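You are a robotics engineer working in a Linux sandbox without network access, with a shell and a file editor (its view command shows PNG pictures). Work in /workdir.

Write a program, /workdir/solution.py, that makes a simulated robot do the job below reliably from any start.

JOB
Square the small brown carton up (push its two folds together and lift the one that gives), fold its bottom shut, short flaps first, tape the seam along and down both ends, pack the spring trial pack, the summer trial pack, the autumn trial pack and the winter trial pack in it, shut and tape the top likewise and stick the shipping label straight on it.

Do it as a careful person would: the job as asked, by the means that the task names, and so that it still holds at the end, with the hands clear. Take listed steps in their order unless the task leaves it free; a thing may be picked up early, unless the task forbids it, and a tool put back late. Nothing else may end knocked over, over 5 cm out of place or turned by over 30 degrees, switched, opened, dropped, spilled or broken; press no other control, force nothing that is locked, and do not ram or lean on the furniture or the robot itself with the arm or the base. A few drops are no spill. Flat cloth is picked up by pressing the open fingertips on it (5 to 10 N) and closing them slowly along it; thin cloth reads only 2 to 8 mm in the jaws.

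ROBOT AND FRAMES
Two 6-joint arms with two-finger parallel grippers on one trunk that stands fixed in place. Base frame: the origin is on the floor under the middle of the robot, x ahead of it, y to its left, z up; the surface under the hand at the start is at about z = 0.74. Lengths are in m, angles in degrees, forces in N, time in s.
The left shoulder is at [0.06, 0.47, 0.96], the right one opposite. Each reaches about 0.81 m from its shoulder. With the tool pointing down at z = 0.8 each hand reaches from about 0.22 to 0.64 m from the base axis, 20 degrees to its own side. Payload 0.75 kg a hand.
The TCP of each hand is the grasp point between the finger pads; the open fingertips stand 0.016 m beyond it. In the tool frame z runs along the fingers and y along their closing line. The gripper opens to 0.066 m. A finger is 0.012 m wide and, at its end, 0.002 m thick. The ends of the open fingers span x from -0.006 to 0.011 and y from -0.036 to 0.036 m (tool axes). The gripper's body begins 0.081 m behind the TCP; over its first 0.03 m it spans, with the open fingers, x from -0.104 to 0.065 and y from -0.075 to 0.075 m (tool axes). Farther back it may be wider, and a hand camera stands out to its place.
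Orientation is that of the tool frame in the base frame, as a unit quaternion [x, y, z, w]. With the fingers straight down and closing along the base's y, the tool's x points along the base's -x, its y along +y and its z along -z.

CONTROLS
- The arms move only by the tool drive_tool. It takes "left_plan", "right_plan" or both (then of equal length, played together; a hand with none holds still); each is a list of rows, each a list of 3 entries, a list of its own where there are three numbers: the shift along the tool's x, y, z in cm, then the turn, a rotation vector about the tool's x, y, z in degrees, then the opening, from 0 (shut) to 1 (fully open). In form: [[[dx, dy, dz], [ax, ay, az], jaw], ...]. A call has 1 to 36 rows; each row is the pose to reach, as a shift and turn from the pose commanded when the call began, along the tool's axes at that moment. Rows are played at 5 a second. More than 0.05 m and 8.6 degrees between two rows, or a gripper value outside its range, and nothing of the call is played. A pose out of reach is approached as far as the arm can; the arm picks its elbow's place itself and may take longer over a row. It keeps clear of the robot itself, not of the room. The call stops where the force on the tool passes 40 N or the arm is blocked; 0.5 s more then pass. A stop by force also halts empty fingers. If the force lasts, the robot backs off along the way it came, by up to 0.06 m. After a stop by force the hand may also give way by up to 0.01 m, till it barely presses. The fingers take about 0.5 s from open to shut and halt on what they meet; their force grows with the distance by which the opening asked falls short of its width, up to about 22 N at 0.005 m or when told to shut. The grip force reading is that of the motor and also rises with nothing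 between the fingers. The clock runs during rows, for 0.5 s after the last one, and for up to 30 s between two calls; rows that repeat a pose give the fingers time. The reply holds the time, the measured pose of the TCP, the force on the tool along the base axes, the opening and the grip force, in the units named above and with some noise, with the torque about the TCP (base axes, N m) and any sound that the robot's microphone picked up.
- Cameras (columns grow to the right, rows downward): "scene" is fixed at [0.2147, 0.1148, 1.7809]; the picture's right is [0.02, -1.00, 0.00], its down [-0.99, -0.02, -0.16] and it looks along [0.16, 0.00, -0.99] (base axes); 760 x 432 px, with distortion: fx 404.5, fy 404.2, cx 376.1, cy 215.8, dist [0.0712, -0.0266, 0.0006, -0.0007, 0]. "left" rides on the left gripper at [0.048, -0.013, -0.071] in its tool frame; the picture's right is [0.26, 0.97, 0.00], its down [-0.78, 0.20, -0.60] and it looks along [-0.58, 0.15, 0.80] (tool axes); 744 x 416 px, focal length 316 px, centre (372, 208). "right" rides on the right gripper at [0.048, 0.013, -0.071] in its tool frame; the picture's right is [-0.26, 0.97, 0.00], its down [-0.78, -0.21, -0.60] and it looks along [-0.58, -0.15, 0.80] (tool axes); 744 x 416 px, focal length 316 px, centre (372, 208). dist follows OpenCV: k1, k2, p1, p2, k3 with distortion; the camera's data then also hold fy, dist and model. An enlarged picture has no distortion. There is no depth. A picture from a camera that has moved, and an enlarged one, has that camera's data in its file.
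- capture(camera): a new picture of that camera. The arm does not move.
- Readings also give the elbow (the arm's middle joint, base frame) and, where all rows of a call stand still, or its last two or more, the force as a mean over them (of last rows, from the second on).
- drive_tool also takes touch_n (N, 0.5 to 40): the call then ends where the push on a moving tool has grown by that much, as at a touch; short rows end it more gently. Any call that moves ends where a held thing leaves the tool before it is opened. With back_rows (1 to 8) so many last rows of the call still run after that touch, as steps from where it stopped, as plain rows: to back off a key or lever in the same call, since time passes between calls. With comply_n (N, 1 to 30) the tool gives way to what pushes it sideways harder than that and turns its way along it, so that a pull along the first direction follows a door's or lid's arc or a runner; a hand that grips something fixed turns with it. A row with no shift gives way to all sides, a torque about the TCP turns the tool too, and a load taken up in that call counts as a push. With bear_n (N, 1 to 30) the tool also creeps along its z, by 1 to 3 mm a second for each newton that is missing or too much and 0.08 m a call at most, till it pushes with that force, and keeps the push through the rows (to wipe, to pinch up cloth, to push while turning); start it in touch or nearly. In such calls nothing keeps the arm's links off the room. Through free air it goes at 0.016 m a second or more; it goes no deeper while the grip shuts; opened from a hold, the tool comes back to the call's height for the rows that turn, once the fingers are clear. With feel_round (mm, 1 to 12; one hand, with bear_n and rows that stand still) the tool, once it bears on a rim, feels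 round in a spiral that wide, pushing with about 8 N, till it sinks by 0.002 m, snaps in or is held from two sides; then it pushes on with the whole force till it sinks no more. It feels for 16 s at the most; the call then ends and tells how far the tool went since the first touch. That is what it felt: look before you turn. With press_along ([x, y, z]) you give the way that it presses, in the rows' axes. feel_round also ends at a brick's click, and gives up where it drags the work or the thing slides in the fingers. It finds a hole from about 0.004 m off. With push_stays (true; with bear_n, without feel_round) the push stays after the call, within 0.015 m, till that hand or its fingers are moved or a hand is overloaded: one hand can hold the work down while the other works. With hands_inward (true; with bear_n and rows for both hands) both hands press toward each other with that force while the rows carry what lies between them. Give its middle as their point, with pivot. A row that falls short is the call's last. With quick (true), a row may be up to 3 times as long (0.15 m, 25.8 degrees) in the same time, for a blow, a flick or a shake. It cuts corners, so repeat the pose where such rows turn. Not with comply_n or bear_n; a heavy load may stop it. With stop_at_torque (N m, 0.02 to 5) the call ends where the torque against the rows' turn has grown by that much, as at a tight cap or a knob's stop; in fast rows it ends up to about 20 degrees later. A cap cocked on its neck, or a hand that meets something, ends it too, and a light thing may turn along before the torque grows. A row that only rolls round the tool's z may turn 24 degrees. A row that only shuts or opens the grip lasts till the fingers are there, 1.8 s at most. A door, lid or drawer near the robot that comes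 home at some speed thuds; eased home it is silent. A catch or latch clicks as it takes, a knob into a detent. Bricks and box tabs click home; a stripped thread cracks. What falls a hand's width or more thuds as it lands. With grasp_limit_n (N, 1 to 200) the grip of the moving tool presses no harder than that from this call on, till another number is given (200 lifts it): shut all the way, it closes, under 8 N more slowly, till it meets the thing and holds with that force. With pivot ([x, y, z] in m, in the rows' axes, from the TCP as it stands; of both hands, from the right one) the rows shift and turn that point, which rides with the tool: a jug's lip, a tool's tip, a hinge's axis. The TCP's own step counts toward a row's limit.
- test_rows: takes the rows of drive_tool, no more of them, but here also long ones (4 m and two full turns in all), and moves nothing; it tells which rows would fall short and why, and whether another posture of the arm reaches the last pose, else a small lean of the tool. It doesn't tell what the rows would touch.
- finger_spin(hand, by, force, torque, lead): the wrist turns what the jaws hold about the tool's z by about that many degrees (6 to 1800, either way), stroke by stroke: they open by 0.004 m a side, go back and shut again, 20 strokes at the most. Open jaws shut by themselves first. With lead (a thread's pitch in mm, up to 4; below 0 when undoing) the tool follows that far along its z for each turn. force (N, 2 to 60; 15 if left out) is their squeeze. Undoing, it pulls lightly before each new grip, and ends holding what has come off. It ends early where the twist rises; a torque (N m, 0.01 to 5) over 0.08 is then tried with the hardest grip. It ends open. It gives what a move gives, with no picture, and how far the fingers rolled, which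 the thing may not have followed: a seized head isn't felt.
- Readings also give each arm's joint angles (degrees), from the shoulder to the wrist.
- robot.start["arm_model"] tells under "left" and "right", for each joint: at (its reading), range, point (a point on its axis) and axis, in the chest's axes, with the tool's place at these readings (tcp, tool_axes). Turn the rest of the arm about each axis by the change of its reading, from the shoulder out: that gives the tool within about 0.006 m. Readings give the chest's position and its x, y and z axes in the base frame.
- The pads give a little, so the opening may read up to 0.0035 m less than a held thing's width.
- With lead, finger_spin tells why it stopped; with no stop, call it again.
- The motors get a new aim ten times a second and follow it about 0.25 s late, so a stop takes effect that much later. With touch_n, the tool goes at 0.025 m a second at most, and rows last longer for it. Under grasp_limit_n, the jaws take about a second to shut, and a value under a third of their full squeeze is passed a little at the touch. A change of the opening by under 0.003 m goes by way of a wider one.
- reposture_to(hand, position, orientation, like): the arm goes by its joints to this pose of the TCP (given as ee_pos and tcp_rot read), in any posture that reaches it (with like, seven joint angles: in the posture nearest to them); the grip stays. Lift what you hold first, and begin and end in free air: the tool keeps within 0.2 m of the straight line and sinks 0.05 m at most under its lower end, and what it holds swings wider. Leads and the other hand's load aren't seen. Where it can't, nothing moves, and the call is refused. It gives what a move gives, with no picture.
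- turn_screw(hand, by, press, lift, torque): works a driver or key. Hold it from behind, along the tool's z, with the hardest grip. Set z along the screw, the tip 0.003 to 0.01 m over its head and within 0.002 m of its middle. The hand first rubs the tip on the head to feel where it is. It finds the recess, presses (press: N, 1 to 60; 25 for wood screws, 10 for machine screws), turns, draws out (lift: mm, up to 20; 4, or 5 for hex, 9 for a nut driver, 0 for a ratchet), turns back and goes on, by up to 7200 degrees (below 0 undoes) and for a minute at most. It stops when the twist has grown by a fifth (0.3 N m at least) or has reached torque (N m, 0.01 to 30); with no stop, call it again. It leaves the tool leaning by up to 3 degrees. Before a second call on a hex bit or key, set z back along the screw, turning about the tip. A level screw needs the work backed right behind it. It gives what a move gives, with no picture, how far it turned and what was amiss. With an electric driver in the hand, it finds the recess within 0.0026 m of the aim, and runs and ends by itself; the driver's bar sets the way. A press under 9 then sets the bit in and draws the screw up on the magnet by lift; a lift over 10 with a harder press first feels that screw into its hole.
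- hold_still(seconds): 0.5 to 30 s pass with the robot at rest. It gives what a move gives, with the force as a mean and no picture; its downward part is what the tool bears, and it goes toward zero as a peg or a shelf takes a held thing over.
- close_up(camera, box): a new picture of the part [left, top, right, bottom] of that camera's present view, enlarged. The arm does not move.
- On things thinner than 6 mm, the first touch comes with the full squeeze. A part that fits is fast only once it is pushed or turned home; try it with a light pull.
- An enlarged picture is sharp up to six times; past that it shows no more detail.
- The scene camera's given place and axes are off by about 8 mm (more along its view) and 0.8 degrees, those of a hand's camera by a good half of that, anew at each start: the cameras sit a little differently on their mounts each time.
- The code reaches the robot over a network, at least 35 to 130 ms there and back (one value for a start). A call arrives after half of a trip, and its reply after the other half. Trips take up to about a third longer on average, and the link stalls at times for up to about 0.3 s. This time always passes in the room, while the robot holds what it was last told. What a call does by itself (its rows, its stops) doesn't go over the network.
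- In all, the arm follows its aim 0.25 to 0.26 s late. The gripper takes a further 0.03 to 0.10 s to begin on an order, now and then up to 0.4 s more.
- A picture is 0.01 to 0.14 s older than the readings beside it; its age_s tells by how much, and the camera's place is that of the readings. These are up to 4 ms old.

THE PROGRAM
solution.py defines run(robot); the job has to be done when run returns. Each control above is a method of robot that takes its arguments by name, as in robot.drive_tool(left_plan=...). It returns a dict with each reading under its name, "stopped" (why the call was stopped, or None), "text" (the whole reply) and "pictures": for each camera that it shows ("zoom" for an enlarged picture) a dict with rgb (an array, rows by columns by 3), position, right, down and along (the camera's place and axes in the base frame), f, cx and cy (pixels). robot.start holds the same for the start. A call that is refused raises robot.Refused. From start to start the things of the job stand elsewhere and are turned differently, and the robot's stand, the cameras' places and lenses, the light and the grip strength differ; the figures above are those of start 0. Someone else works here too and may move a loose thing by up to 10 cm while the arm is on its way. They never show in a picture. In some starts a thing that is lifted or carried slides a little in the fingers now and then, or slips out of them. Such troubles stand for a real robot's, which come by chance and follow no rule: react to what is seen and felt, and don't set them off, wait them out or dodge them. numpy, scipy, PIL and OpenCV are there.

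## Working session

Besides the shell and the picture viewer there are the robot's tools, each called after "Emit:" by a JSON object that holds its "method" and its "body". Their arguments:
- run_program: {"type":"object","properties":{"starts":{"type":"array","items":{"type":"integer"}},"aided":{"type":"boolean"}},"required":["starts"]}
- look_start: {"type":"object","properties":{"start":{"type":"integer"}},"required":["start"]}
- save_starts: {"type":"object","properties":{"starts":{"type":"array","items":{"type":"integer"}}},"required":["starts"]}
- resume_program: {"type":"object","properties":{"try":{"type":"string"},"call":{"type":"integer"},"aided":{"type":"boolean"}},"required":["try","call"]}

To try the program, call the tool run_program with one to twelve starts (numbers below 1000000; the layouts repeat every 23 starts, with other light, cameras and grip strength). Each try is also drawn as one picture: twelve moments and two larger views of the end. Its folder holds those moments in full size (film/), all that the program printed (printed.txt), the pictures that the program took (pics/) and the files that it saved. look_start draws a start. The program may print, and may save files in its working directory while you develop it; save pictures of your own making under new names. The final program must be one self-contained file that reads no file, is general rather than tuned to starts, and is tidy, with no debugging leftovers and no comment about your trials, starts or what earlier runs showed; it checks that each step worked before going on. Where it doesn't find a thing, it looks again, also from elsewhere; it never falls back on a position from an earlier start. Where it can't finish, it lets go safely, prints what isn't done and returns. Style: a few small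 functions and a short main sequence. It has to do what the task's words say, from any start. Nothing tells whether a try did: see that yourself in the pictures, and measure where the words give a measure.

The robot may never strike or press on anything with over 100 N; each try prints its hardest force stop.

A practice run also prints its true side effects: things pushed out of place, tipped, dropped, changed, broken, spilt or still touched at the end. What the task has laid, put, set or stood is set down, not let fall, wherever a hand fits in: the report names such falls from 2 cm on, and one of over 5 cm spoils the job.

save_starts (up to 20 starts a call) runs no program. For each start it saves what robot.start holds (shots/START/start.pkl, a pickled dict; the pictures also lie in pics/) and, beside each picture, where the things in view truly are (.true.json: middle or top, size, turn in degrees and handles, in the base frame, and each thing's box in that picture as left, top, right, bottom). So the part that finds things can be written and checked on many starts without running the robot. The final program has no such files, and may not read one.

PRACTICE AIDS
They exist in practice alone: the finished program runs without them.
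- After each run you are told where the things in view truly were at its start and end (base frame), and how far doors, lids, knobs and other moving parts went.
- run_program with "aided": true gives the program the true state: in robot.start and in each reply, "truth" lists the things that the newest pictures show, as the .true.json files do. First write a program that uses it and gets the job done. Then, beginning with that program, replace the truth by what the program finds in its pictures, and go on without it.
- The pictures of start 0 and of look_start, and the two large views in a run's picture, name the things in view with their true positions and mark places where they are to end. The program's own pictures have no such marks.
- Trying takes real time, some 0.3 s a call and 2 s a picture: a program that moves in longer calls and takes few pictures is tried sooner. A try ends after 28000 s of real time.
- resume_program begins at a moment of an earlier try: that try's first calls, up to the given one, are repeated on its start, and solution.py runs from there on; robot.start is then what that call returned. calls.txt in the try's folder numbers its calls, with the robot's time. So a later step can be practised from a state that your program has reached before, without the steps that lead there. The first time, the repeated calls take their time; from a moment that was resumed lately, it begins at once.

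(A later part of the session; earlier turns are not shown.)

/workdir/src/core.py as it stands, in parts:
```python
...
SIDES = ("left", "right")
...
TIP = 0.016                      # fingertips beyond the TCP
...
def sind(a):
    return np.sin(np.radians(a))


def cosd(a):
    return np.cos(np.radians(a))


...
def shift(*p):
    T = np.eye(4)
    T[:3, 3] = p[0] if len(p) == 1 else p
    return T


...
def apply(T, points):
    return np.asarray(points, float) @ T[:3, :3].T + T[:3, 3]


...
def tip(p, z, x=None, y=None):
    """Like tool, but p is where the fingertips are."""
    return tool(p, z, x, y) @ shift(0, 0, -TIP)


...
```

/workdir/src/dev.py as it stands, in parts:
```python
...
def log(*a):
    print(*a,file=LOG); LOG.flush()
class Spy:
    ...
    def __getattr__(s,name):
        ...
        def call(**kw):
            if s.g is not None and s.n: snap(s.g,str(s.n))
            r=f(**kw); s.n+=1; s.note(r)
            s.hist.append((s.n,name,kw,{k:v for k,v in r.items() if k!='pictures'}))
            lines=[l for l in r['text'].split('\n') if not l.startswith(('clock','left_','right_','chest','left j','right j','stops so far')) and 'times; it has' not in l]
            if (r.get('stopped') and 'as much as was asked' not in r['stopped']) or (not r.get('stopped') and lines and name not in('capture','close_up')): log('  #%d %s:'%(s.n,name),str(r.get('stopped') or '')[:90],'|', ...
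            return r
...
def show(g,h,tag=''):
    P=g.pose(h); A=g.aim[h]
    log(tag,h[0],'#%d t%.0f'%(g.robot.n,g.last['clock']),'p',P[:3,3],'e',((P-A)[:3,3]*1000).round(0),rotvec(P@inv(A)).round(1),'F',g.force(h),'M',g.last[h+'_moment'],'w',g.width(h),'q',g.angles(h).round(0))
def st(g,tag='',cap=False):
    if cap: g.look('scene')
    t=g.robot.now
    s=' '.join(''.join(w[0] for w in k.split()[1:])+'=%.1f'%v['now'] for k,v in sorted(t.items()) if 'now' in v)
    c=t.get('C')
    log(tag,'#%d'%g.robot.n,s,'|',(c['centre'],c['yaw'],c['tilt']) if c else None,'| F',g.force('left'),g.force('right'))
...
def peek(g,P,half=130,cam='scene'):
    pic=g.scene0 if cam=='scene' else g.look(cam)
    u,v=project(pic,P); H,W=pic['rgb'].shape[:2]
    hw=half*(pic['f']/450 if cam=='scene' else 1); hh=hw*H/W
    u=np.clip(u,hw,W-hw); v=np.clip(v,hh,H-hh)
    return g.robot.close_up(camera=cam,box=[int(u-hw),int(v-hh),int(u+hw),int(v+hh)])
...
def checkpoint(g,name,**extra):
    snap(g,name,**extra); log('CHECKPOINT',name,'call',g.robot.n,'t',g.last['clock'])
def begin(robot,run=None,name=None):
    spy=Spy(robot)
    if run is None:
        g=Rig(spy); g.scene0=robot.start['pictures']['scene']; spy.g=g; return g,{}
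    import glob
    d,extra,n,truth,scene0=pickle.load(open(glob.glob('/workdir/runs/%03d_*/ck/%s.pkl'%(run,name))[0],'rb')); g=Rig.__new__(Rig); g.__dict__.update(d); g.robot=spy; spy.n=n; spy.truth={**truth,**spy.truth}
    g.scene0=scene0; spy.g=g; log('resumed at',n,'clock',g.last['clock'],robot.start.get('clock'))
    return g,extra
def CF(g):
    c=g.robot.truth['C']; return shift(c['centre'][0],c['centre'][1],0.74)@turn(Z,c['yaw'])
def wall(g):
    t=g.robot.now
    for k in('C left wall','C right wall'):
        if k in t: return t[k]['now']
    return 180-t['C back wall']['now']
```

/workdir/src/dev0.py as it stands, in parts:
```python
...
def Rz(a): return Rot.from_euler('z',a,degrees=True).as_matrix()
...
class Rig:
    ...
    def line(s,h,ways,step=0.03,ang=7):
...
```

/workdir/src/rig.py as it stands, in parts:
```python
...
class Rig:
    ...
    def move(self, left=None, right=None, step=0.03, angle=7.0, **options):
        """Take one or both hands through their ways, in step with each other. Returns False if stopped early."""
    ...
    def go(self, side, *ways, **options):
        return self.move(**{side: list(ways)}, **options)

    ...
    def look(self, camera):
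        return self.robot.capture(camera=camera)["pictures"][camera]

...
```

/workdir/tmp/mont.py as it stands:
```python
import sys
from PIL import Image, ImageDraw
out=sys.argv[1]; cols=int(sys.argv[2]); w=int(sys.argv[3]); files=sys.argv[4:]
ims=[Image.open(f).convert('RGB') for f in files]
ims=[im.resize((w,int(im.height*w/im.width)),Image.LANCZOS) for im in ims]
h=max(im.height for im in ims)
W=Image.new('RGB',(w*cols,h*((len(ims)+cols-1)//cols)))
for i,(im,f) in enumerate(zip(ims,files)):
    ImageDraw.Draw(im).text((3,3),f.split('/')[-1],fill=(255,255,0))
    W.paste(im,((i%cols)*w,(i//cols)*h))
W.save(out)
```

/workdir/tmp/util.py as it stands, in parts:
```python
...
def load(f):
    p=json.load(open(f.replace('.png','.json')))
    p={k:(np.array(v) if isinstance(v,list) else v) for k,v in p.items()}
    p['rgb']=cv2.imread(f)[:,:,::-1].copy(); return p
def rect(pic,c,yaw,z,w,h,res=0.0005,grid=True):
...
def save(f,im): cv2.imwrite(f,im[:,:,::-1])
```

```bash
cd /workdir; python3 -c "
import json
for t in json.load(open('shots/9/pics/000_scene.true.json'))['things']:
    t.pop('box',None); print(t)" | cut -c1-330
python3 - <<'E'
import re
s=open('/workdir/src/dev.py').read()
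s=s.replace("g.scene0=robot.start['pictures']['scene']; spy.g=g; return g,{}","g.scene0=robot.start.get('pictures',{}).get('scene') or g.look('scene'); spy.g=g; return g,{}")
s=s.replace("if not l.startswith(('clock','left_','right_','chest','left j','right j','stops so far'))","if not l.strip().startswith(('clock','left_','right_','chest','left j','right j','stops so far')) and l.strip()")
s+='''
def variant(options):
    import fcntl
    with open('/workdir/tmp/counter','a+') as f:
        fcntl.flock(f,fcntl.LOCK_EX); f.seek(0); n=len(f.read()); f.write('x')
    v=options[n%len(options)]; log('VARIANT',v,time.strftime('%H:%M:%S')); return v
'''
open('/workdir/src/dev.py','w').write(s)
E
cat > b.sh <<'E'
#!/bin/bash
# build solution.py for an experiment
cd /workdir; rm -f tmp/counter; cat src/core.py src/rig.py src/dev.py "$@" > solution.py; python3 -m py_compile solution.py && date
E
cat > l.sh <<'E'
#!/bin/bash
# logs and montage of the last K runs:  K=1 N=60 M=12 l.sh [pattern] [cols] [width]
cd /workdir; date; F=""
for R in $(ls -d runs/* | sort -V | tail -${K:-1}); do echo "== $R"; cat $R/log.txt | grep -v 'stops so far: [0-9]*, the hardest at [0-9]* N$' | cut -c1-${W:-220} | tail -${N:-60}
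F="$F $(ls $R/pics/*${1:-zoom}*.png 2>/dev/null | grep -v /000_ | tail -${M:-12})"; done
[ -n "$(echo $F)" ] && python3 tmp/mont.py tmp/a.png ${2:-3} ${3:-500} $F; true
E
cat > tmp/e1.py <<'E'
def touch(g,h,d=(0,0,-0.05),n=6):
    ok=g.go(h,shift(d)@g.aim[h],step=0.004,touch_n=n); return not ok
def run(robot):
    g,_=begin(robot)
    tl,tr,push=variant([(42,50,0.030),(42,56,0.030),(42,45,0.030),(38,50,0.022)])
    C=CF(g); u=C[:3,0]; v=C[:3,1]
    PL=lambda a,z,t=tl: C@tip([a,0,z],[sind(t),0,-cosd(t)],y=[1,0,0])
    PR=lambda a,z,t=tr: C@tip([a,0,z],[-sind(t),0,-cosd(t)],x=[1,0,0])
    g.move([(PL(-0.135,0.15),0.0),PL(-0.135,0.03)],[(PR(0.285,0.15),0.0),PR(0.285,0.03)])
    z={}
    for h in SIDES:
        touch(g,h); show(g,h,'touch'); z[h]=apply(g.aim[h],[0,0,TIP])[2]-0.74
    zl,zr=z['left']+0.003,z['right']+0.003; log(z)
    g.move(PL(-0.11+0.005,zl),PR(0.26-0.005,zr),step=0.01); st(g,'near')
    g.move(PL(-0.11+push*0.8,zl+0.003),PR(0.26-push*1.2,zr+0.003),step=0.005); st(g,'push'); show(g,'left'); show(g,'right')
    for dz in (0.012,0.025,0.04):
        g.move(None,PR(0.26-push*1.2,zr+dz),step=0.005); st(g,dz)
    peek(g,apply(C,[0.05,0,0.05]),170)
    if wall(g)>6:
        for a,k in ((30,0.6),(45,0.3),(60,0.15),(75,0.1),(88,0.1)):
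            g.move(PL(-0.11+push*0.8*k,zl+0.002),PR(0.11+0.15*cosd(a)+0.012*sind(a)-push*1.2*k,0.13*sind(a)),step=0.01); st(g,a)
        show(g,'left'); show(g,'right')
        peek(g,apply(C,[0.05,0,0.05]),170)
        checkpoint(g,'open',C=C)
        g.move(None,[PR(0.20,0.13),PR(0.26,0.13),PR(0.3,0.2)],step=0.01); st(g,'released',cap=True)
        g.robot.hold_still(seconds=3); st(g,'later',cap=True)
        peek(g,apply(C,[0.05,0,0.05]),170)
E
./b.sh tmp/e1.py
```

```text
{'name': 'small brown carton', 'centre': [0.335, -0.076, 0.742], 'size': [0.22, 0.101, 0.004], 'yaw': -77.0, 'tilt': 0, 'foot_top_z': [0.74, 0.743]}
{'name': 'spring trial pack', 'centre': [0.322, 0.327, 0.76], 'size': [0.052, 0.09, 0.04], 'yaw': 33.0, 'tilt': 0, 'foot_top_z': [0.74, 0.78]}
{'name': 'small brown carton inside', 'top': [0.291, -0.086, 0.818], 'size': [0.208, 0.138], 'yaw': -77.0}
{'name': 'summer trial pack', 'centre': [0.318, 0.205, 0.76], 'size': [0.052, 0.09, 0.04], 'yaw': 76.0, 'tilt': 0, 'foot_top_z': [0.74, 0.78]}
{'name': 'autumn trial pack', 'centre': [0.445, 0.356, 0.76], 'size': [0.052, 0.09, 0.04], 'yaw': 1.0, 'tilt': 0, 'foot_top_z': [0.74, 0.78]}
{'name': 'winter trial pack', 'centre': [0.443, 0.155, 0.76], 'size': [0.052, 0.09, 0.04], 'yaw': -104.0, 'tilt': 0, 'foot_top_z': [0.74, 0.78]}
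{'name': 'shipping label', 'centre': [0.588, 0.224, 0.815], 'size': [0.076, 0.114, 0.0], 'yaw': -79.0, 'tilt': 0, 'foot_top_z': [0.814, 0.816]}
{'name': 'small brown carton left wall', 'centre': [0.327, -0.042, 0.748], 'moves': 'turns', 'axis': [-0.97, -0.23, 0.0], 'pivot': [0.344, -0.114, 0.749], 'now': 2.0, 'shut_open': [90.0, 0.0]}
{'name': 'small brown carton left bottom flap', 'centre': [0.244, -0.061, 0.748], 'handles': [[0.221, -0.092, 0.749]], 'moves': 'turns', 'axis': [0.23, -0.97, 0.03], 'pivot': [0.281, -0.052, 0.748], 'now': 0.0, 'shut_open': [90.0, 0.0]}
{'name': 'small brown carton front bottom flap', 'centre': [0.248, -0.096, 0.742], 'handles': [[0.211, -0.069, 0.742]], 'moves': 'turns', 'axis': [-0.23, 0.97, 0.0], 'pivot': [0.285, -0.087, 0.742], 'now': 0.0, 'shut_open': [90.0, 0.0]}
{'name': 'small brown carton left top flap', 'centre': [0.409, -0.022, 0.748], 'handles': [[0.438, -0.015, 0.748]], 'moves': 'turns', 'axis': [-0.23, 0.97, -0.03], 'pivot': [0.372, -0.031, 0.748], 'now': 0.0, 'shut_open': [90.0, 0.0]}
{'name': 'small brown carton front top flap', 'centre': [0.421, -0.055, 0.742], 'handles': [[0.45, -0.048, 0.742]], 'moves': 'turns', 'axis': [0.23, -0.97, 0.0], 'pivot': [0.384, -0.064, 0.742], 'now': 0.0, 'shut_open': [90.0, 0.0]}
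{'name': 'small brown carton back wall', 'centre': [0.37, -0.221, 0.751], 'moves': 'turns', 'axis': [-0.97, -0.23, 0.0], 'pivot': [0.395, -0.328, 0.749], 'now': 178.0, 'shut_open': [90.0, 0.0]}
{'name': 'small brown carton back bottom flap', 'centre': [0.283, -0.242, 0.751], 'handles': [[0.263, -0.284, 0.751]], 'moves': 'turns', 'axis': [0.23, -0.97, 0.0], 'pivot': [0.32, -0.233, 0.751], 'now': 0.0, 'shut_open': [90.0, 0.0]}
{'name': 'small brown carton back top flap', 'centre': [0.456, -0.201, 0.751], 'handles': [[0.485, -0.194, 0.751]], 'moves': 'turns', 'axis': [-0.23, 0.97, 0.0], 'pivot': [0.419, -0.21, 0.751], 'now': 0.0, 'shut_open': [90.0, 0.0]}
{'name': 'label feeder', 'centre': [0.614, 0.229, 0.777], 'size': [0.12, 0.118, 0.075], 'yaw': -79.0, 'tilt': 0, 'foot_top_z': [0.74, 0.815]}
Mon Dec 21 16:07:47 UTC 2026
```

Emit:
{"method": "run_program", "body": {"starts": [9,32,55,78], "aided": true}}

```text
start 9: the program ran to its end; ended at 29 s after 11 calls; force stops 0; side effects: none; picture: runs/017_start9/film.png
truly, at the start (base frame, m): small brown carton middle [0.335, -0.076, 0.742], turned -77.0 degrees; spring trial pack middle [0.322, 0.327, 0.76], turned 33.0 degrees; small brown carton inside top [0.291, -0.086, 0.818], turned -77.0 degrees; summer trial pack middle [0.318, 0.205, 0.76], turned 76.0 degrees; autumn trial pack middle [0.445, 0.356, 0.76], turned 1.0 degrees; winter trial pack middle [0.443, 0.155, 0.76], turned -104.0 degrees; shipping label middle [0.588, 0.224, 0.815], turned -79.0 degrees; small brown carton left wall middle [0.327, -0.042, 0.748], turned to 2.0 degrees (shut 90.0, open 0.0); small brown carton left bottom flap middle [0.244, -0.061, 0.748], turned to 0.0 degrees (shut 90.0, open 0.0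); small brown carton front bottom flap middle [0.248, -0.096, 0.742], turned to 0.0 degrees (shut 90.0, open 0.0); small brown carton left top flap middle [0.409, -0.022, 0.748], turned to 0.0 degrees (shut 90.0, open 0.0); small brown carton front top flap middle [0.421, -0.055, 0.742], turned to 0.0 degrees (shut 90.0, open 0.0); small brown carton back wall middle [0.37, -0.221, 0.751], turned to 178.0 degrees (shut 90.0, open 0.0); small brown carton back bottom flap middle [0.283, -0.242, 0.751], turned to 0.0 degrees (shut 90.0, open 0.0); small brown carton back top flap middle [0.456, -0.201, 0.751], turned to 0.0 degrees (shut 90.0, open 0.0); label feeder middle [0.614, 0.229, 0.777], turned -79.0 degrees
truly, at the end (base frame, m): small brown carton middle [0.325, -0.034, 0.742], turned -77.0 degrees; spring trial pack middle [0.322, 0.327, 0.76], turned 33.0 degrees; small brown carton inside top [0.282, -0.043, 0.818], turned -77.0 degrees; summer trial pack middle [0.318, 0.205, 0.76], turned 76.0 degrees; autumn trial pack middle [0.445, 0.356, 0.76], turned 1.0 degrees; winter trial pack middle [0.443, 0.155, 0.76], turned -104.0 degrees; shipping label middle [0.588, 0.224, 0.815], turned -79.0 degrees; small brown carton left wall middle [0.318, 0.001, 0.748], turned to 2.0 degrees (shut 90.0, open 0.0); small brown carton left bottom flap middle [0.235, -0.018, 0.748], turned to 0.0 degrees (shut 90.0, open 0.0); small brown carton left top flap middle [0.401, 0.019, 0.748], turned to 0.0 degrees (shut 90.0, open 0.0); small brown carton front bottom flap middle [0.239, -0.053, 0.742], turned to 0.0 degrees (shut 90.0, open 0.0); small brown carton right wall middle [0.366, -0.214, 0.744], turned to 2.0 degrees (shut 90.0, open 0.0); small brown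 carton front top flap middle [0.412, -0.014, 0.742], turned to 0.0 degrees (shut 90.0, open 0.0); small brown carton back wall middle [0.358, -0.18, 0.751], turned to 178.0 degrees (shut 90.0, open 0.0); small brown carton right bottom flap middle [0.283, -0.233, 0.744], turned to -0.0 degrees (shut 90.0, open 0.0); small brown carton right top flap middle [0.449, -0.195, 0.744], turned to -0.0 degrees (shut 90.0, open 0.0)
truly, parts that move: small brown carton left wall turns from 90 (shut) to 0 (open) degrees: 2 at the start, 2 to 2 on the way, 2 at the end; small brown carton left bottom flap turns from 90 (shut) to 0 (open) degrees: 0 at the start, 0 to 0 on the way, 0 at the end; small brown carton front bottom flap turns from 90 (shut) to 0 (open) degrees: 0 at the start, 0 to 0 on the way, 0 at the end; small brown carton left top flap turns from 90 (shut) to 0 (open) degrees: 0 at the start, 0 to 0 on the way, 0 at the end; small brown carton front top flap turns from 90 (shut) to 0 (open) degrees: 0 at the start, 0 to 0 on the way, 0 at the end; small brown carton back wall turns from 90 (shut) to 0 (open) degrees: 178 at the start, 178 to 178 on the way, 178 at the end; small brown carton back bottom flap turns from 90 (shut) to 0 (open) degrees: 0 at the start, 0 to 0 on the way, 0 at the end; small brown carton back top flap turns from 90 (shut) to 0 (open) degrees: 0 at the start, 0 to 0 on the way, 0 at the end

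start 32: the program crashed; ended at 0 s after 0 calls; force stops 0; side effects: none; picture: runs/017_start32/film.png
truly, at the start (base frame, m): spring trial pack middle [0.322, 0.327, 0.76], turned 33.0 degrees; small brown carton inside top [0.291, -0.086, 0.818], turned -77.0 degrees; summer trial pack middle [0.318, 0.205, 0.76], turned 76.0 degrees; autumn trial pack middle [0.445, 0.356, 0.76], turned 1.0 degrees; winter trial pack middle [0.443, 0.155, 0.76], turned -104.0 degrees; shipping label middle [0.588, 0.224, 0.815], turned -79.0 degrees; small brown carton left wall middle [0.327, -0.042, 0.748], turned to 2.0 degrees (shut 90.0, open 0.0); small brown carton left top flap middle [0.409, -0.022, 0.748], turned to 0.0 degrees (shut 90.0, open 0.0); small brown carton front top flap middle [0.421, -0.055, 0.742], turned to 0.0 degrees (shut 90.0, open 0.0); small brown carton left bottom flap middle [0.244, -0.061, 0.748], turned to 0.0 degrees (shut 90.0, open 0.0); small brown carton front bottom flap middle [0.248, -0.096, 0.742], turned to 0.0 degrees (shut 90.0, open 0.0); small brown carton back wall middle [0.37, -0.221, 0.751], turned to 178.0 degrees (shut 90.0, open 0.0); small brown carton back top flap middle [0.456, -0.201, 0.751], turned to 0.0 degrees (shut 90.0, open 0.0); small brown carton back bottom flap middle [0.283, -0.242, 0.751], turned to 0.0 degrees (shut 90.0, open 0.0); label feeder middle [0.614, 0.229, 0.777], turned -79.0 degrees; leaflet middle [0.753, -0.118, 0.873], turned -77.0 degrees
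truly, at the end (base frame, m): spring trial pack middle [0.322, 0.327, 0.76], turned 33.0 degrees; small brown carton inside top [0.291, -0.086, 0.818], turned -77.0 degrees; summer trial pack middle [0.318, 0.205, 0.76], turned 76.0 degrees; autumn trial pack middle [0.445, 0.356, 0.76], turned 1.0 degrees; winter trial pack middle [0.443, 0.155, 0.76], turned -104.0 degrees; shipping label middle [0.588, 0.224, 0.815], turned -79.0 degrees; small brown carton left wall middle [0.327, -0.042, 0.748], turned to 2.0 degrees (shut 90.0, open 0.0); small brown carton left top flap middle [0.409, -0.022, 0.748], turned to 0.0 degrees (shut 90.0, open 0.0); small brown carton front top flap middle [0.421, -0.055, 0.742], turned to 0.0 degrees (shut 90.0, open 0.0); small brown carton left bottom flap middle [0.244, -0.061, 0.748], turned to 0.0 degrees (shut 90.0, open 0.0); small brown carton front bottom flap middle [0.248, -0.096, 0.742], turned to 0.0 degrees (shut 90.0, open 0.0); small brown carton back wall middle [0.37, -0.221, 0.751], turned to 178.0 degrees (shut 90.0, open 0.0); small brown carton back top flap middle [0.456, -0.201, 0.751], turned to 0.0 degrees (shut 90.0, open 0.0); small brown carton back bottom flap middle [0.283, -0.242, 0.751], turned to 0.0 degrees (shut 90.0, open 0.0); label feeder middle [0.614, 0.229, 0.777], turned -79.0 degrees; leaflet middle [0.753, -0.118, 0.873], turned -77.0 degrees
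truly, parts that move: small brown carton left wall turns from 90 (shut) to 0 (open) degrees: 2 at the start, 2 to 2 on the way, 2 at the end; small brown carton left top flap turns from 90 (shut) to 0 (open) degrees: 0 at the start, 0 to 0 on the way, 0 at the end; small brown carton front top flap turns from 90 (shut) to 0 (open) degrees: 0 at the start, 0 to 0 on the way, 0 at the end; small brown carton left bottom flap turns from 90 (shut) to 0 (open) degrees: 0 at the start, 0 to 0 on the way, 0 at the end; small brown carton front bottom flap turns from 90 (shut) to 0 (open) degrees: 0 at the start, 0 to 0 on the way, 0 at the end; small brown carton back wall turns from 90 (shut) to 0 (open) degrees: 178 at the start, 178 to 178 on the way, 178 at the end; small brown carton back top flap turns from 90 (shut) to 0 (open) degrees: 0 at the start, 0 to 0 on the way, 0 at the end; small brown carton back bottom flap turns from 90 (shut) to 0 (open) degrees: 0 at the start, 0 to 0 on the way, 0 at the end
Traceback (most recent call last):
  File "solution.py", line 329, in run
    C=CF(g); u=C[:3,0]; v=C[:3,1]
  File "solution.py", line 312, in CF
    c=g.robot.truth['C']; return shift(c['centre'][0],c['centre'][1],0.74)@turn(Z,c['yaw'])
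      ~~~~~~~~~~~~~^^^^^
KeyError: 'C'

start 55: the program crashed; ended at 0 s after 0 calls; force stops 0; side effects: none; picture: runs/017_start55/film.png
truly, at the start (base frame, m): spring trial pack middle [0.322, 0.327, 0.76], turned 33.0 degrees; small brown carton inside top [0.291, -0.086, 0.818], turned -77.0 degrees; summer trial pack middle [0.319, 0.205, 0.76], turned 76.0 degrees; autumn trial pack middle [0.445, 0.356, 0.76], turned 1.0 degrees; winter trial pack middle [0.443, 0.155, 0.76], turned -104.0 degrees; shipping label middle [0.588, 0.224, 0.815], turned -79.0 degrees; small brown carton left wall middle [0.327, -0.042, 0.748], turned to 2.0 degrees (shut 90.0, open 0.0); small brown carton left bottom flap middle [0.244, -0.061, 0.748], turned to 0.0 degrees (shut 90.0, open 0.0); small brown carton front bottom flap middle [0.248, -0.096, 0.742], turned to 0.0 degrees (shut 90.0, open 0.0); small brown carton left top flap middle [0.409, -0.022, 0.748], turned to 0.0 degrees (shut 90.0, open 0.0); small brown carton front top flap middle [0.421, -0.055, 0.742], turned to 0.0 degrees (shut 90.0, open 0.0); small brown carton back wall middle [0.37, -0.222, 0.751], turned to 178.0 degrees (shut 90.0, open 0.0); small brown carton back bottom flap middle [0.283, -0.242, 0.751], turned to 0.0 degrees (shut 90.0, open 0.0); label feeder middle [0.614, 0.229, 0.777], turned -79.0 degrees; small brown carton back top flap middle [0.456, -0.201, 0.751], turned to 0.0 degrees (shut 90.0, open 0.0); small brown carton right wall middle [0.378, -0.256, 0.744], turned to 2.0 degrees (shut 90.0, open 0.0)
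truly, at the end (base frame, m): spring trial pack middle [0.322, 0.327, 0.76], turned 33.0 degrees; small brown carton inside top [0.291, -0.086, 0.818], turned -77.0 degrees; summer trial pack middle [0.319, 0.205, 0.76], turned 76.0 degrees; autumn trial pack middle [0.445, 0.356, 0.76], turned 1.0 degrees; winter trial pack middle [0.443, 0.155, 0.76], turned -104.0 degrees; shipping label middle [0.588, 0.224, 0.815], turned -79.0 degrees; small brown carton left wall middle [0.327, -0.042, 0.748], turned to 2.0 degrees (shut 90.0, open 0.0); small brown carton left bottom flap middle [0.244, -0.061, 0.748], turned to 0.0 degrees (shut 90.0, open 0.0); small brown carton front bottom flap middle [0.248, -0.096, 0.742], turned to 0.0 degrees (shut 90.0, open 0.0); small brown carton left top flap middle [0.409, -0.022, 0.748], turned to 0.0 degrees (shut 90.0, open 0.0); small brown carton front top flap middle [0.421, -0.055, 0.742], turned to 0.0 degrees (shut 90.0, open 0.0); small brown carton back wall middle [0.37, -0.222, 0.751], turned to 178.0 degrees (shut 90.0, open 0.0); small brown carton back bottom flap middle [0.283, -0.242, 0.751], turned to 0.0 degrees (shut 90.0, open 0.0); label feeder middle [0.614, 0.229, 0.777], turned -79.0 degrees; small brown carton back top flap middle [0.456, -0.201, 0.751], turned to 0.0 degrees (shut 90.0, open 0.0); small brown carton right wall middle [0.378, -0.256, 0.744], turned to 2.0 degrees (shut 90.0, open 0.0)
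truly, parts that move: small brown carton left wall turns from 90 (shut) to 0 (open) degrees: 2 at the start, 2 to 2 on the way, 2 at the end; small brown carton left bottom flap turns from 90 (shut) to 0 (open) degrees: 0 at the start, 0 to 0 on the way, 0 at the end; small brown carton front bottom flap turns from 90 (shut) to 0 (open) degrees: 0 at the start, 0 to 0 on the way, 0 at the end; small brown carton left top flap turns from 90 (shut) to 0 (open) degrees: 0 at the start, 0 to 0 on the way, 0 at the end; small brown carton front top flap turns from 90 (shut) to 0 (open) degrees: 0 at the start, 0 to 0 on the way, 0 at the end; small brown carton back wall turns from 90 (shut) to 0 (open) degrees: 178 at the start, 178 to 178 on the way, 178 at the end; small brown carton back bottom flap turns from 90 (shut) to 0 (open) degrees: 0 at the start, 0 to 0 on the way, 0 at the end; small brown carton back top flap turns from 90 (shut) to 0 (open) degrees: 0 at the start, 0 to 0 on the way, 0 at the end
Traceback (most recent call last):
  File "solution.py", line 329, in run
    C=CF(g); u=C[:3,0]; v=C[:3,1]
  File "solution.py", line 312, in CF
    c=g.robot.truth['C']; return shift(c['centre'][0],c['centre'][1],0.74)@turn(Z,c['yaw'])
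      ~~~~~~~~~~~~~^^^^^
KeyError: 'C'

start 78: the program crashed; ended at 0 s after 0 calls; force stops 0; side effects: none; picture: runs/017_start78/film.png
truly, at the start (base frame, m): spring trial pack middle [0.322, 0.327, 0.76], turned 33.0 degrees; small brown carton inside top [0.291, -0.086, 0.818], turned -77.0 degrees; summer trial pack middle [0.318, 0.205, 0.76], turned 76.0 degrees; autumn trial pack middle [0.445, 0.356, 0.76], turned 1.0 degrees; winter trial pack middle [0.443, 0.155, 0.76], turned -104.0 degrees; shipping label middle [0.588, 0.224, 0.815], turned -79.0 degrees; small brown carton left wall middle [0.327, -0.042, 0.748], turned to 2.0 degrees (shut 90.0, open 0.0); small brown carton left bottom flap middle [0.244, -0.061, 0.748], turned to 0.0 degrees (shut 90.0, open 0.0); small brown carton front bottom flap middle [0.248, -0.096, 0.742], turned to 0.0 degrees (shut 90.0, open 0.0); small brown carton left top flap middle [0.409, -0.022, 0.748], turned to 0.0 degrees (shut 90.0, open 0.0); small brown carton front top flap middle [0.421, -0.055, 0.742], turned to 0.0 degrees (shut 90.0, open 0.0); small brown carton back wall middle [0.37, -0.221, 0.751], turned to 178.0 degrees (shut 90.0, open 0.0); small brown carton back bottom flap middle [0.283, -0.242, 0.751], turned to 0.0 degrees (shut 90.0, open 0.0); small brown carton back top flap middle [0.456, -0.201, 0.751], turned to 0.0 degrees (shut 90.0, open 0.0); small brown carton right wall middle [0.378, -0.256, 0.744], turned to 2.0 degrees (shut 90.0, open 0.0); small brown carton right bottom flap middle [0.295, -0.275, 0.744], turned to -0.0 degrees (shut 90.0, open 0.0)
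truly, at the end (base frame, m): spring trial pack middle [0.322, 0.327, 0.76], turned 33.0 degrees; small brown carton inside top [0.291, -0.086, 0.818], turned -77.0 degrees; summer trial pack middle [0.318, 0.205, 0.76], turned 76.0 degrees; autumn trial pack middle [0.445, 0.356, 0.76], turned 1.0 degrees; winter trial pack middle [0.443, 0.155, 0.76], turned -104.0 degrees; shipping label middle [0.588, 0.224, 0.815], turned -79.0 degrees; small brown carton left wall middle [0.327, -0.042, 0.748], turned to 2.0 degrees (shut 90.0, open 0.0); small brown carton left bottom flap middle [0.244, -0.061, 0.748], turned to 0.0 degrees (shut 90.0, open 0.0); small brown carton front bottom flap middle [0.248, -0.096, 0.742], turned to 0.0 degrees (shut 90.0, open 0.0); small brown carton left top flap middle [0.409, -0.022, 0.748], turned to 0.0 degrees (shut 90.0, open 0.0); small brown carton front top flap middle [0.421, -0.055, 0.742], turned to 0.0 degrees (shut 90.0, open 0.0); small brown carton back wall middle [0.37, -0.221, 0.751], turned to 178.0 degrees (shut 90.0, open 0.0); small brown carton back bottom flap middle [0.283, -0.242, 0.751], turned to 0.0 degrees (shut 90.0, open 0.0); small brown carton back top flap middle [0.456, -0.201, 0.751], turned to 0.0 degrees (shut 90.0, open 0.0); small brown carton right wall middle [0.378, -0.256, 0.744], turned to 2.0 degrees (shut 90.0, open 0.0); small brown carton right bottom flap middle [0.295, -0.275, 0.744], turned to -0.0 degrees (shut 90.0, open 0.0)
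truly, parts that move: small brown carton left wall turns from 90 (shut) to 0 (open) degrees: 2 at the start, 2 to 2 on the way, 2 at the end; small brown carton left bottom flap turns from 90 (shut) to 0 (open) degrees: 0 at the start, 0 to 0 on the way, 0 at the end; small brown carton front bottom flap turns from 90 (shut) to 0 (open) degrees: 0 at the start, 0 to 0 on the way, 0 at the end; small brown carton left top flap turns from 90 (shut) to 0 (open) degrees: 0 at the start, 0 to 0 on the way, 0 at the end; small brown carton front top flap turns from 90 (shut) to 0 (open) degrees: 0 at the start, 0 to 0 on the way, 0 at the end; small brown carton back wall turns from 90 (shut) to 0 (open) degrees: 178 at the start, 178 to 178 on the way, 178 at the end; small brown carton back bottom flap turns from 90 (shut) to 0 (open) degrees: 0 at the start, 0 to 0 on the way, 0 at the end; small brown carton back top flap turns from 90 (shut) to 0 (open) degrees: 0 at the start, 0 to 0 on the way, 0 at the end
Traceback (most recent call last):
  File "solution.py", line 329, in run
    C=CF(g); u=C[:3,0]; v=C[:3,1]
  File "solution.py", line 312, in CF
    c=g.robot.truth['C']; return shift(c['centre'][0],c['centre'][1],0.74)@turn(Z,c['yaw'])
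      ~~~~~~~~~~~~~^^^^^
KeyError: 'C'
```

```bash
cd /workdir; K=4 ./l.sh
```

```text
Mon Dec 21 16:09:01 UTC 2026
== runs/017_start9
VARIANT (42, 50, 0.03) 16:08:17
  #4 drive_tool:  | left hand out of reach, approached as far as the arm can: row 8 (row 8: the arm would meet the robot's body; short by 0.007 m and 0.0 degrees)
touch l #4 t20 p [0.3039 0.0686 0.7586] e [0. 0. 0.] [ 0. -0.  0.] F [-2.2  2.   2.9] M [0.1, -0.03, 0.04] w 0.0 q [ 52.  33. 121. 128.  20. 120.]
touch r #5 t22 p [ 0.3996 -0.3611  0.7567] e [-2.  5.  0.] [ 1.4  0.4 -0.1] F [-1.6 -0.9  1.8] M [0.02, 0.0, -0.01] w 0.0001 q [  -7.   41.  112.   55.   64. -151.]
{'left': np.float64(0.006624765464182669), 'right': np.float64(0.0059615384615384626)}
near #6 bbf=0.0 btf=0.0 bw=178.0 fbf=0.0 ftf=0.0 lbf=0.0 ltf=0.0 lw=2.0 | ([0.333, -0.064, 0.742], -77.0, 0) | F [-1.4  2.1  1.6] [ 2.9 -1.7 -1.5]
push #7 bbf=0.0 btf=0.0 bw=178.0 fbf=0.0 ftf=0.0 lbf=0.0 ltf=0.0 lw=2.0 | ([0.325, -0.034, 0.742], -77.0, 0) | F [-2.2  3.7  1.9] [ 3.8 -0.3 -4.1]
 l #7 t25 p [0.3133 0.0199 0.767 ] e [0. 2. 2.] [-0.1 -0.2  0.1] F [-2.2  3.7  1.9] M [-0.11, 0.04, -0.05] w 0.0 q [ 55.  36. 110. 115.  16. 137.]
 r #7 t25 p [ 0.3862 -0.3033  0.7591] e [-2.  3. -3.] [1.  0.8 0.1] F [ 3.8 -0.3 -4.1] M [0.04, 0.03, 0.08] w 0.0001 q [   2.   39.  116.   62.   60. -150.]
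0.012 #8 bbf=0.0 btf=0.0 bw=178.0 fbf=0.0 ftf=0.0 lbf=0.0 ltf=0.0 lw=2.0 | ([0.325, -0.034, 0.742], -77.0, 0) | F [-1.9  2.9  2.4] [ 2.7  0.7 -5.5]
0.025 #9 bbf=0.0 btf=0.0 bw=178.0 fbf=0.0 ftf=0.0 lbf=0.0 ltf=0.0 lw=2.0 | ([0.325, -0.034, 0.742], -77.0, 0) | F [-1.4  3.2  1.9] [ 3.6  0.3 -3.7]
0.04 #10 bbf=0.0 btf=0.0 bw=178.0 fbf=0.0 ftf=0.0 lbf=0.0 ltf=0.0 lw=2.0 | ([0.325, -0.034, 0.742], -77.0, 0) | F [-0.4  2.3  1.4] [ 3.7  0.4 -3.2]
== runs/017_start32
VARIANT (42, 45, 0.03) 16:08:19
== runs/017_start55
VARIANT (38, 50, 0.022) 16:08:19
== runs/017_start78
VARIANT (42, 56, 0.03) 16:08:19
```

```bash
cd /workdir; cat > tmp/lay.py <<'E'
import json,glob,numpy as np,cv2
img=np.full((4*330,6*330,3),255,np.uint8)
for s in range(23):
    T={}
    for k in (s,s+23,s+46):
        for f in glob.glob(f'shots/{k}/pics/000_*.true.json'):
            for t in json.load(open(f))['things']: T.setdefault(t['name'],t)
    ox,oy=(s%6)*330,(s//6)*330
    P=lambda p:(int(ox+165-p[1]*290+(-0)),int(oy+310-(p[0]-0.1)*290))
    def box(c,size,yaw,col,off=(0,0)):
        a=np.radians(yaw); R=np.array([[np.cos(a),-np.sin(a)],[np.sin(a),np.cos(a)]])
        pts=[P(np.array(c[:2])+R@(np.array([i*size[0]/2,j*size[1]/2])+off)) for i,j in((1,1),(1,-1),(-1,-1),(-1,1))]
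        cv2.polylines(img,[np.array(pts)],True,col,2)
    for n,t in T.items():
        if 'pack' in n: box(t['centre'],t['size'],t['yaw'],(0,150,0))
        elif n in('label feeder','leaflet') or 'gun' in n and 'size' in t: box(t['centre'],t['size'],t['yaw'],(0,0,200) if 'gun' in n else (90,90,90))
        elif n.endswith('inside'): box(t['top'],(0.37,0.251),t['yaw'],(30,100,160),(0.075,0.045)); box(t['top'],(0.37,0.101),t['yaw'],(30,100,160),(0.075,0.045))
    cv2.line(img,P((0.2,0.55)),P((0.2,-0.55)),(0,0,0),1); cv2.putText(img,str(s),(ox+5,oy+25),0,0.8,(0,0,0),2)
    if s==20: print({n:t for n,t in T.items() if 'gun' in n or 'tape' in n})
cv2.imwrite('tmp/a.png',cv2.resize(img,None,fx=0.8,fy=0.8,interpolation=cv2.INTER_AREA))
E
python3 tmp/lay.py
```

```text
{}
```

View /workdir/tmp/a.png

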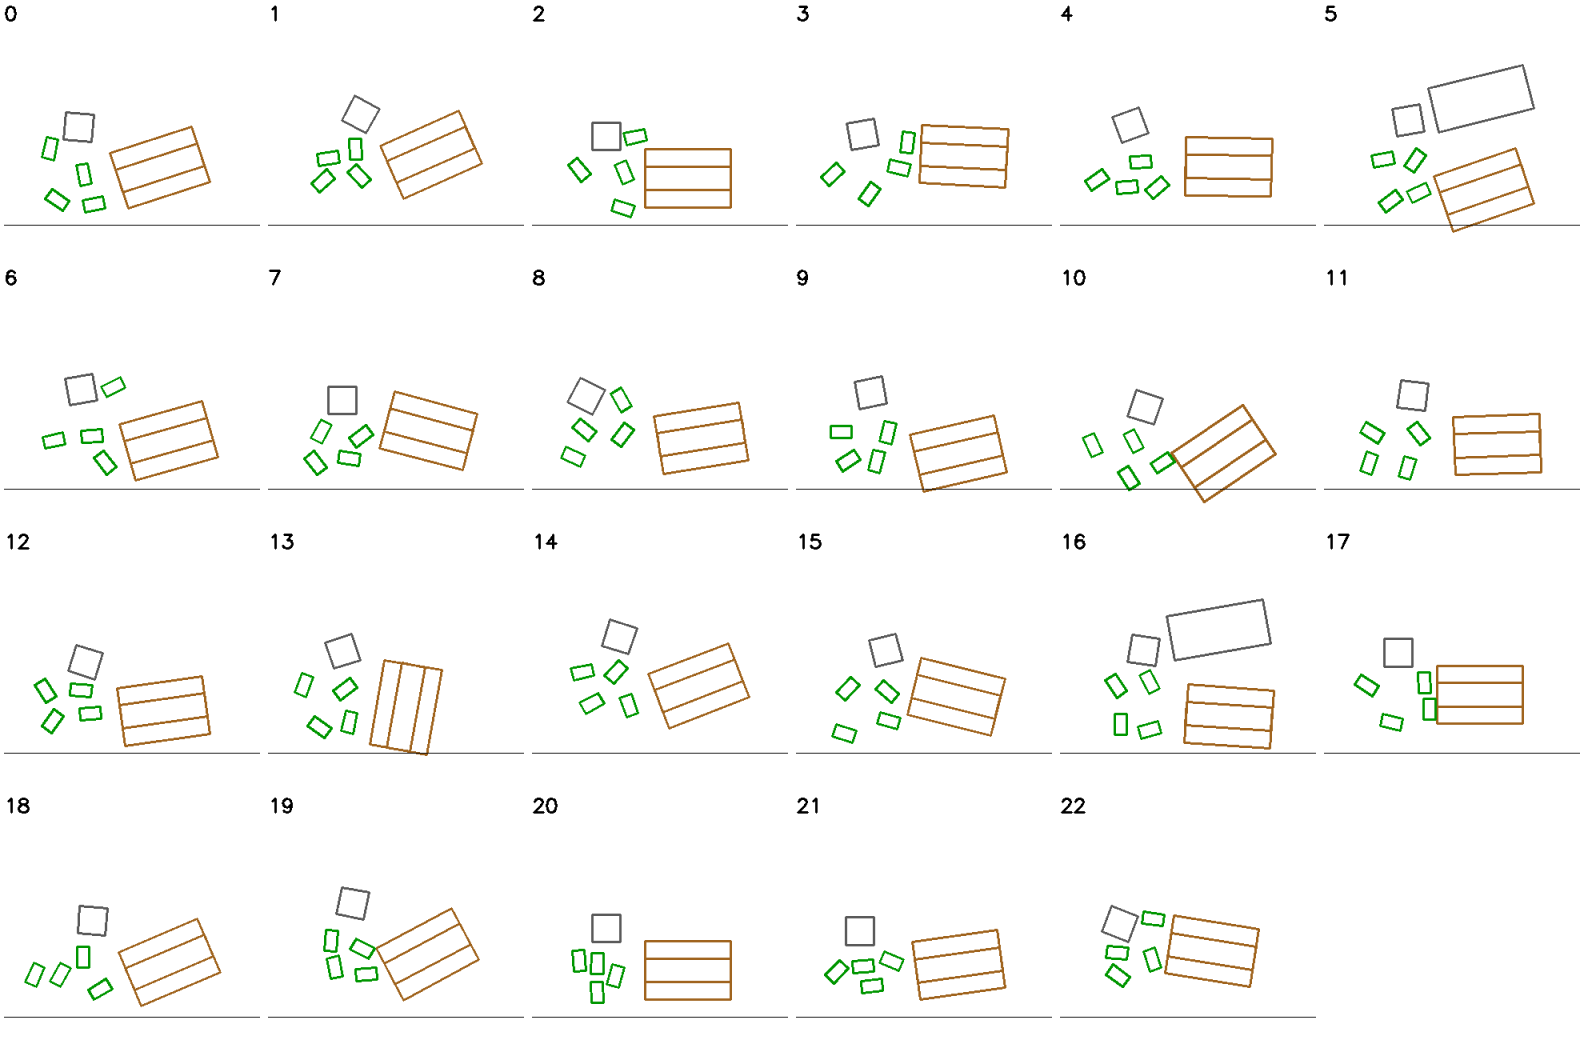

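```bash
cd /workdir; cat tmp/util.py; python3 -c "
import json
d=json.load(open('shots/11/pics/000_scene.true.json'))
for t in d['things'][:8]: print(t)
print(open('shots/11/pics/000_scene.json').read())"; python3 tmp/mont.py tmp/a.png 2 760 shots/11/pics/000_scene.png shots/8/pics/000_scene.png
```

```text
import sys, json, numpy as np, cv2
sys.path.insert(0,'/workdir/src')
from dev0 import *
def load(f):
    p=json.load(open(f.replace('.png','.json')))
    p={k:(np.array(v) if isinstance(v,list) else v) for k,v in p.items()}
    p['rgb']=cv2.imread(f)[:,:,::-1].copy(); return p
def rect(pic,c,yaw,z,w,h,res=0.0005,grid=True):
    # image: right = local x, up = local y
    xs=(np.arange(int(w/res))+.5)*res-w/2; ys=h/2-(np.arange(int(h/res))+.5)*res
    X,Y=np.meshgrid(xs,ys); P=np.stack([X,Y,0*X],-1)@Rz(yaw).T+[c[0],c[1],z]
    uv=project(pic,P).astype(np.float32)
    im=cv2.remap(pic['rgb'],uv[...,0]-.5,uv[...,1]-.5,cv2.INTER_CUBIC)
    if grid:
        ov=im.copy()
        for k in range(-40,41):
            x=int((k*0.01+w/2)/res); y=int((h/2-k*0.01)/res)
            col=(255,255,0) if k%5==0 else (200,200,200)
            cv2.line(ov,(x,0),(x,im.shape[0]),col,1); cv2.line(ov,(0,y),(im.shape[1],y),col,1)
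        im=cv2.addWeighted(im,.75,ov,.25,0)
        for k in range(-40,41,5):
            x=int((k*0.01+w/2)/res); y=int((h/2-k*0.01)/res)
            cv2.putText(im,str(k),(x+2,12),0,.45,(255,255,0),1); cv2.putText(im,str(k),(2,y-2),0,.45,(255,255,0),1)
    return im
def save(f,im): cv2.imwrite(f,im[:,:,::-1])
{'name': 'small brown carton', 'centre': [0.387, -0.12, 0.742], 'size': [0.22, 0.101, 0.004], 'yaw': -88.0, 'tilt': 0, 'foot_top_z': [0.74, 0.743]}
{'name': 'spring trial pack', 'centre': [0.31, 0.357, 0.76], 'size': [0.052, 0.09, 0.04], 'yaw': -109.0, 'tilt': 0, 'foot_top_z': [0.74, 0.78], 'box': [276, 123, 316, 155]}
{'name': 'small brown carton inside', 'top': [0.343, -0.122, 0.818], 'size': [0.208, 0.138], 'yaw': -88.0}
{'name': 'summer trial pack', 'centre': [0.29, 0.193, 0.76], 'size': [0.052, 0.09, 0.04], 'yaw': 73.0, 'tilt': 0, 'foot_top_z': [0.74, 0.78], 'box': [300, 175, 341, 209]}
{'name': 'autumn trial pack', 'centre': [0.442, 0.344, 0.76], 'size': [0.052, 0.09, 0.04], 'yaw': 149.0, 'tilt': 0, 'foot_top_z': [0.74, 0.78], 'box': [332, 101, 353, 138]}
{'name': 'winter trial pack', 'centre': [0.438, 0.142, 0.76], 'size': [0.052, 0.09, 0.04], 'yaw': 128.0, 'tilt': 0, 'foot_top_z': [0.74, 0.78], 'box': [367, 157, 398, 197]}
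{'name': 'shipping label', 'centre': [0.575, 0.172, 0.815], 'size': [0.076, 0.114, 0.0], 'yaw': -97.0, 'tilt': 0, 'foot_top_z': [0.814, 0.816], 'box': [395, 112, 450, 154]}
{'name': 'small brown carton left wall', 'centre': [0.386, -0.085, 0.748], 'moves': 'turns', 'axis': [-1.0, -0.03, 0.0], 'pivot': [0.388, -0.16, 0.749], 'now': 2.0, 'shut_open': [90.0, 0.0], 'box': [381, 247, 451, 302]}
{"position": [0.1784, -0.2662, 1.7749], "right": [0.8436, -0.5369, 0.0], "down": [-0.5045, -0.7928, -0.342], "along": [0.1836, 0.2885, -0.9397], "f": 446.2, "cx": 376.1, "cy": 215.8, "fy": 445.8, "dist": [0.0712, -0.0266, 0.0006, -0.0007, 0], "model": "radial", "age_s": 0.079}
```

View /workdir/tmp/a.png

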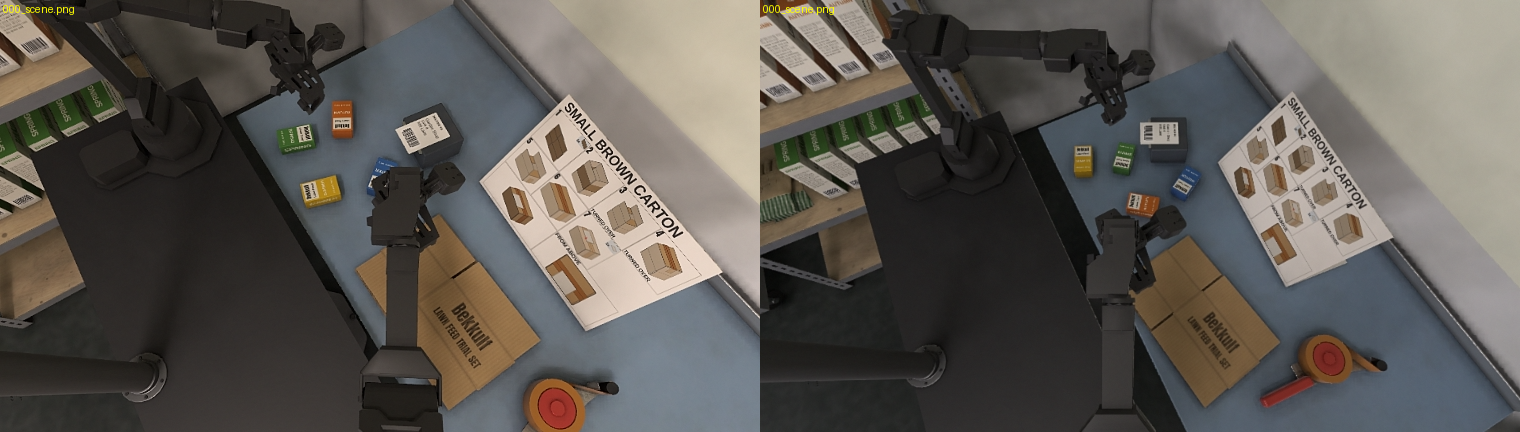

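```bash
cd /workdir; cat > tmp/r.py <<'E'
import sys; sys.path.insert(0,'/workdir/tmp')
from util import *
p=load('shots/8/pics/000_scene.png')
T=json.load(open('shots/8/pics/000_scene.true.json'))['things']
c=[t for t in T if t['name']=='small brown carton'][0]; print(c)
a=rect(p,(0.42,-0.45),0,0.79,0.4,0.25)
o=np.array(c['centre'])+Rz(c['yaw'])@[0.15,0,0]
b=rect(p,o,c['yaw'],0.752,0.4,0.3)
save('tmp/a.png',np.vstack([a,b]))
E
python3 tmp/r.py
```

```text
Traceback (most recent call last):
  File "/workdir/tmp/r.py", line 5, in <module>
    c=[t for t in T if t['name']=='small brown carton'][0]; print(c)
      ~~~~~~~~~~~~~~~~~~~~~~~~~~~~~~~~~~~~~~~~~~~~~~~~~^^^
IndexError: list index out of range
```

View /workdir/tmp/a.png

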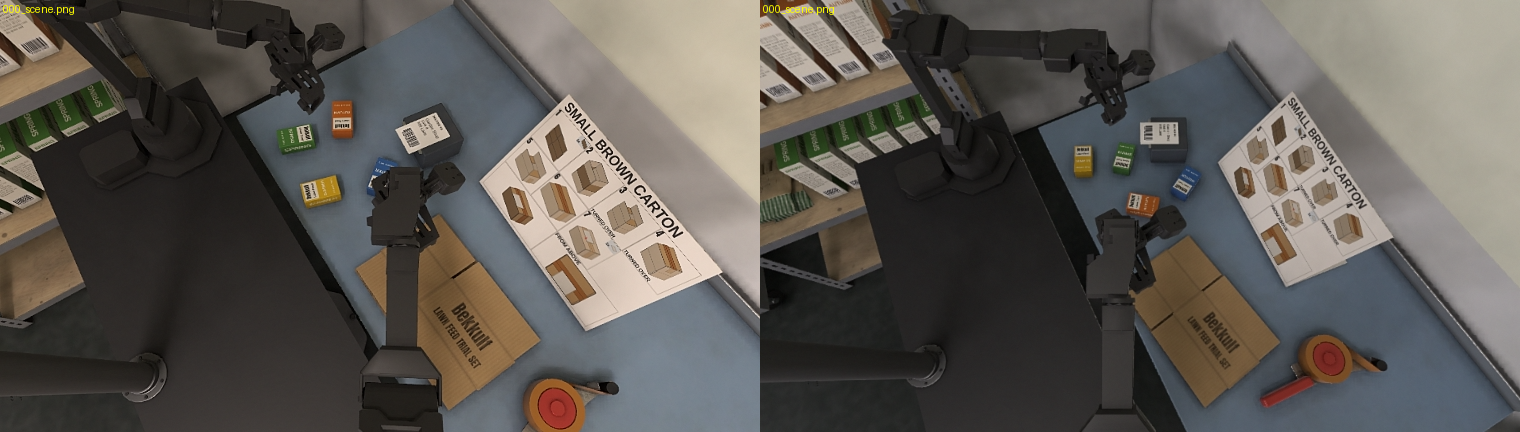

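```bash
cd /workdir; rm tmp/a.png; sed -i "s/=='small brown carton'\]/=='small brown carton inside']/; s/np.array(c\['centre'\])+Rz(c\['yaw'\])@\[0.15,0,0\]/np.array(c['top'])+Rz(c['yaw'])@[0.15,0.045,0]/" tmp/r.py; python3 tmp/r.py; sed -i 's/^cd \/workdir; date; F=""/cd \/workdir; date; rm -f tmp\/a.png; F=""/' l.sh
```

```text
{'name': 'small brown carton inside', 'top': [0.362, -0.111, 0.818], 'size': [0.208, 0.138], 'yaw': -81.0}
```

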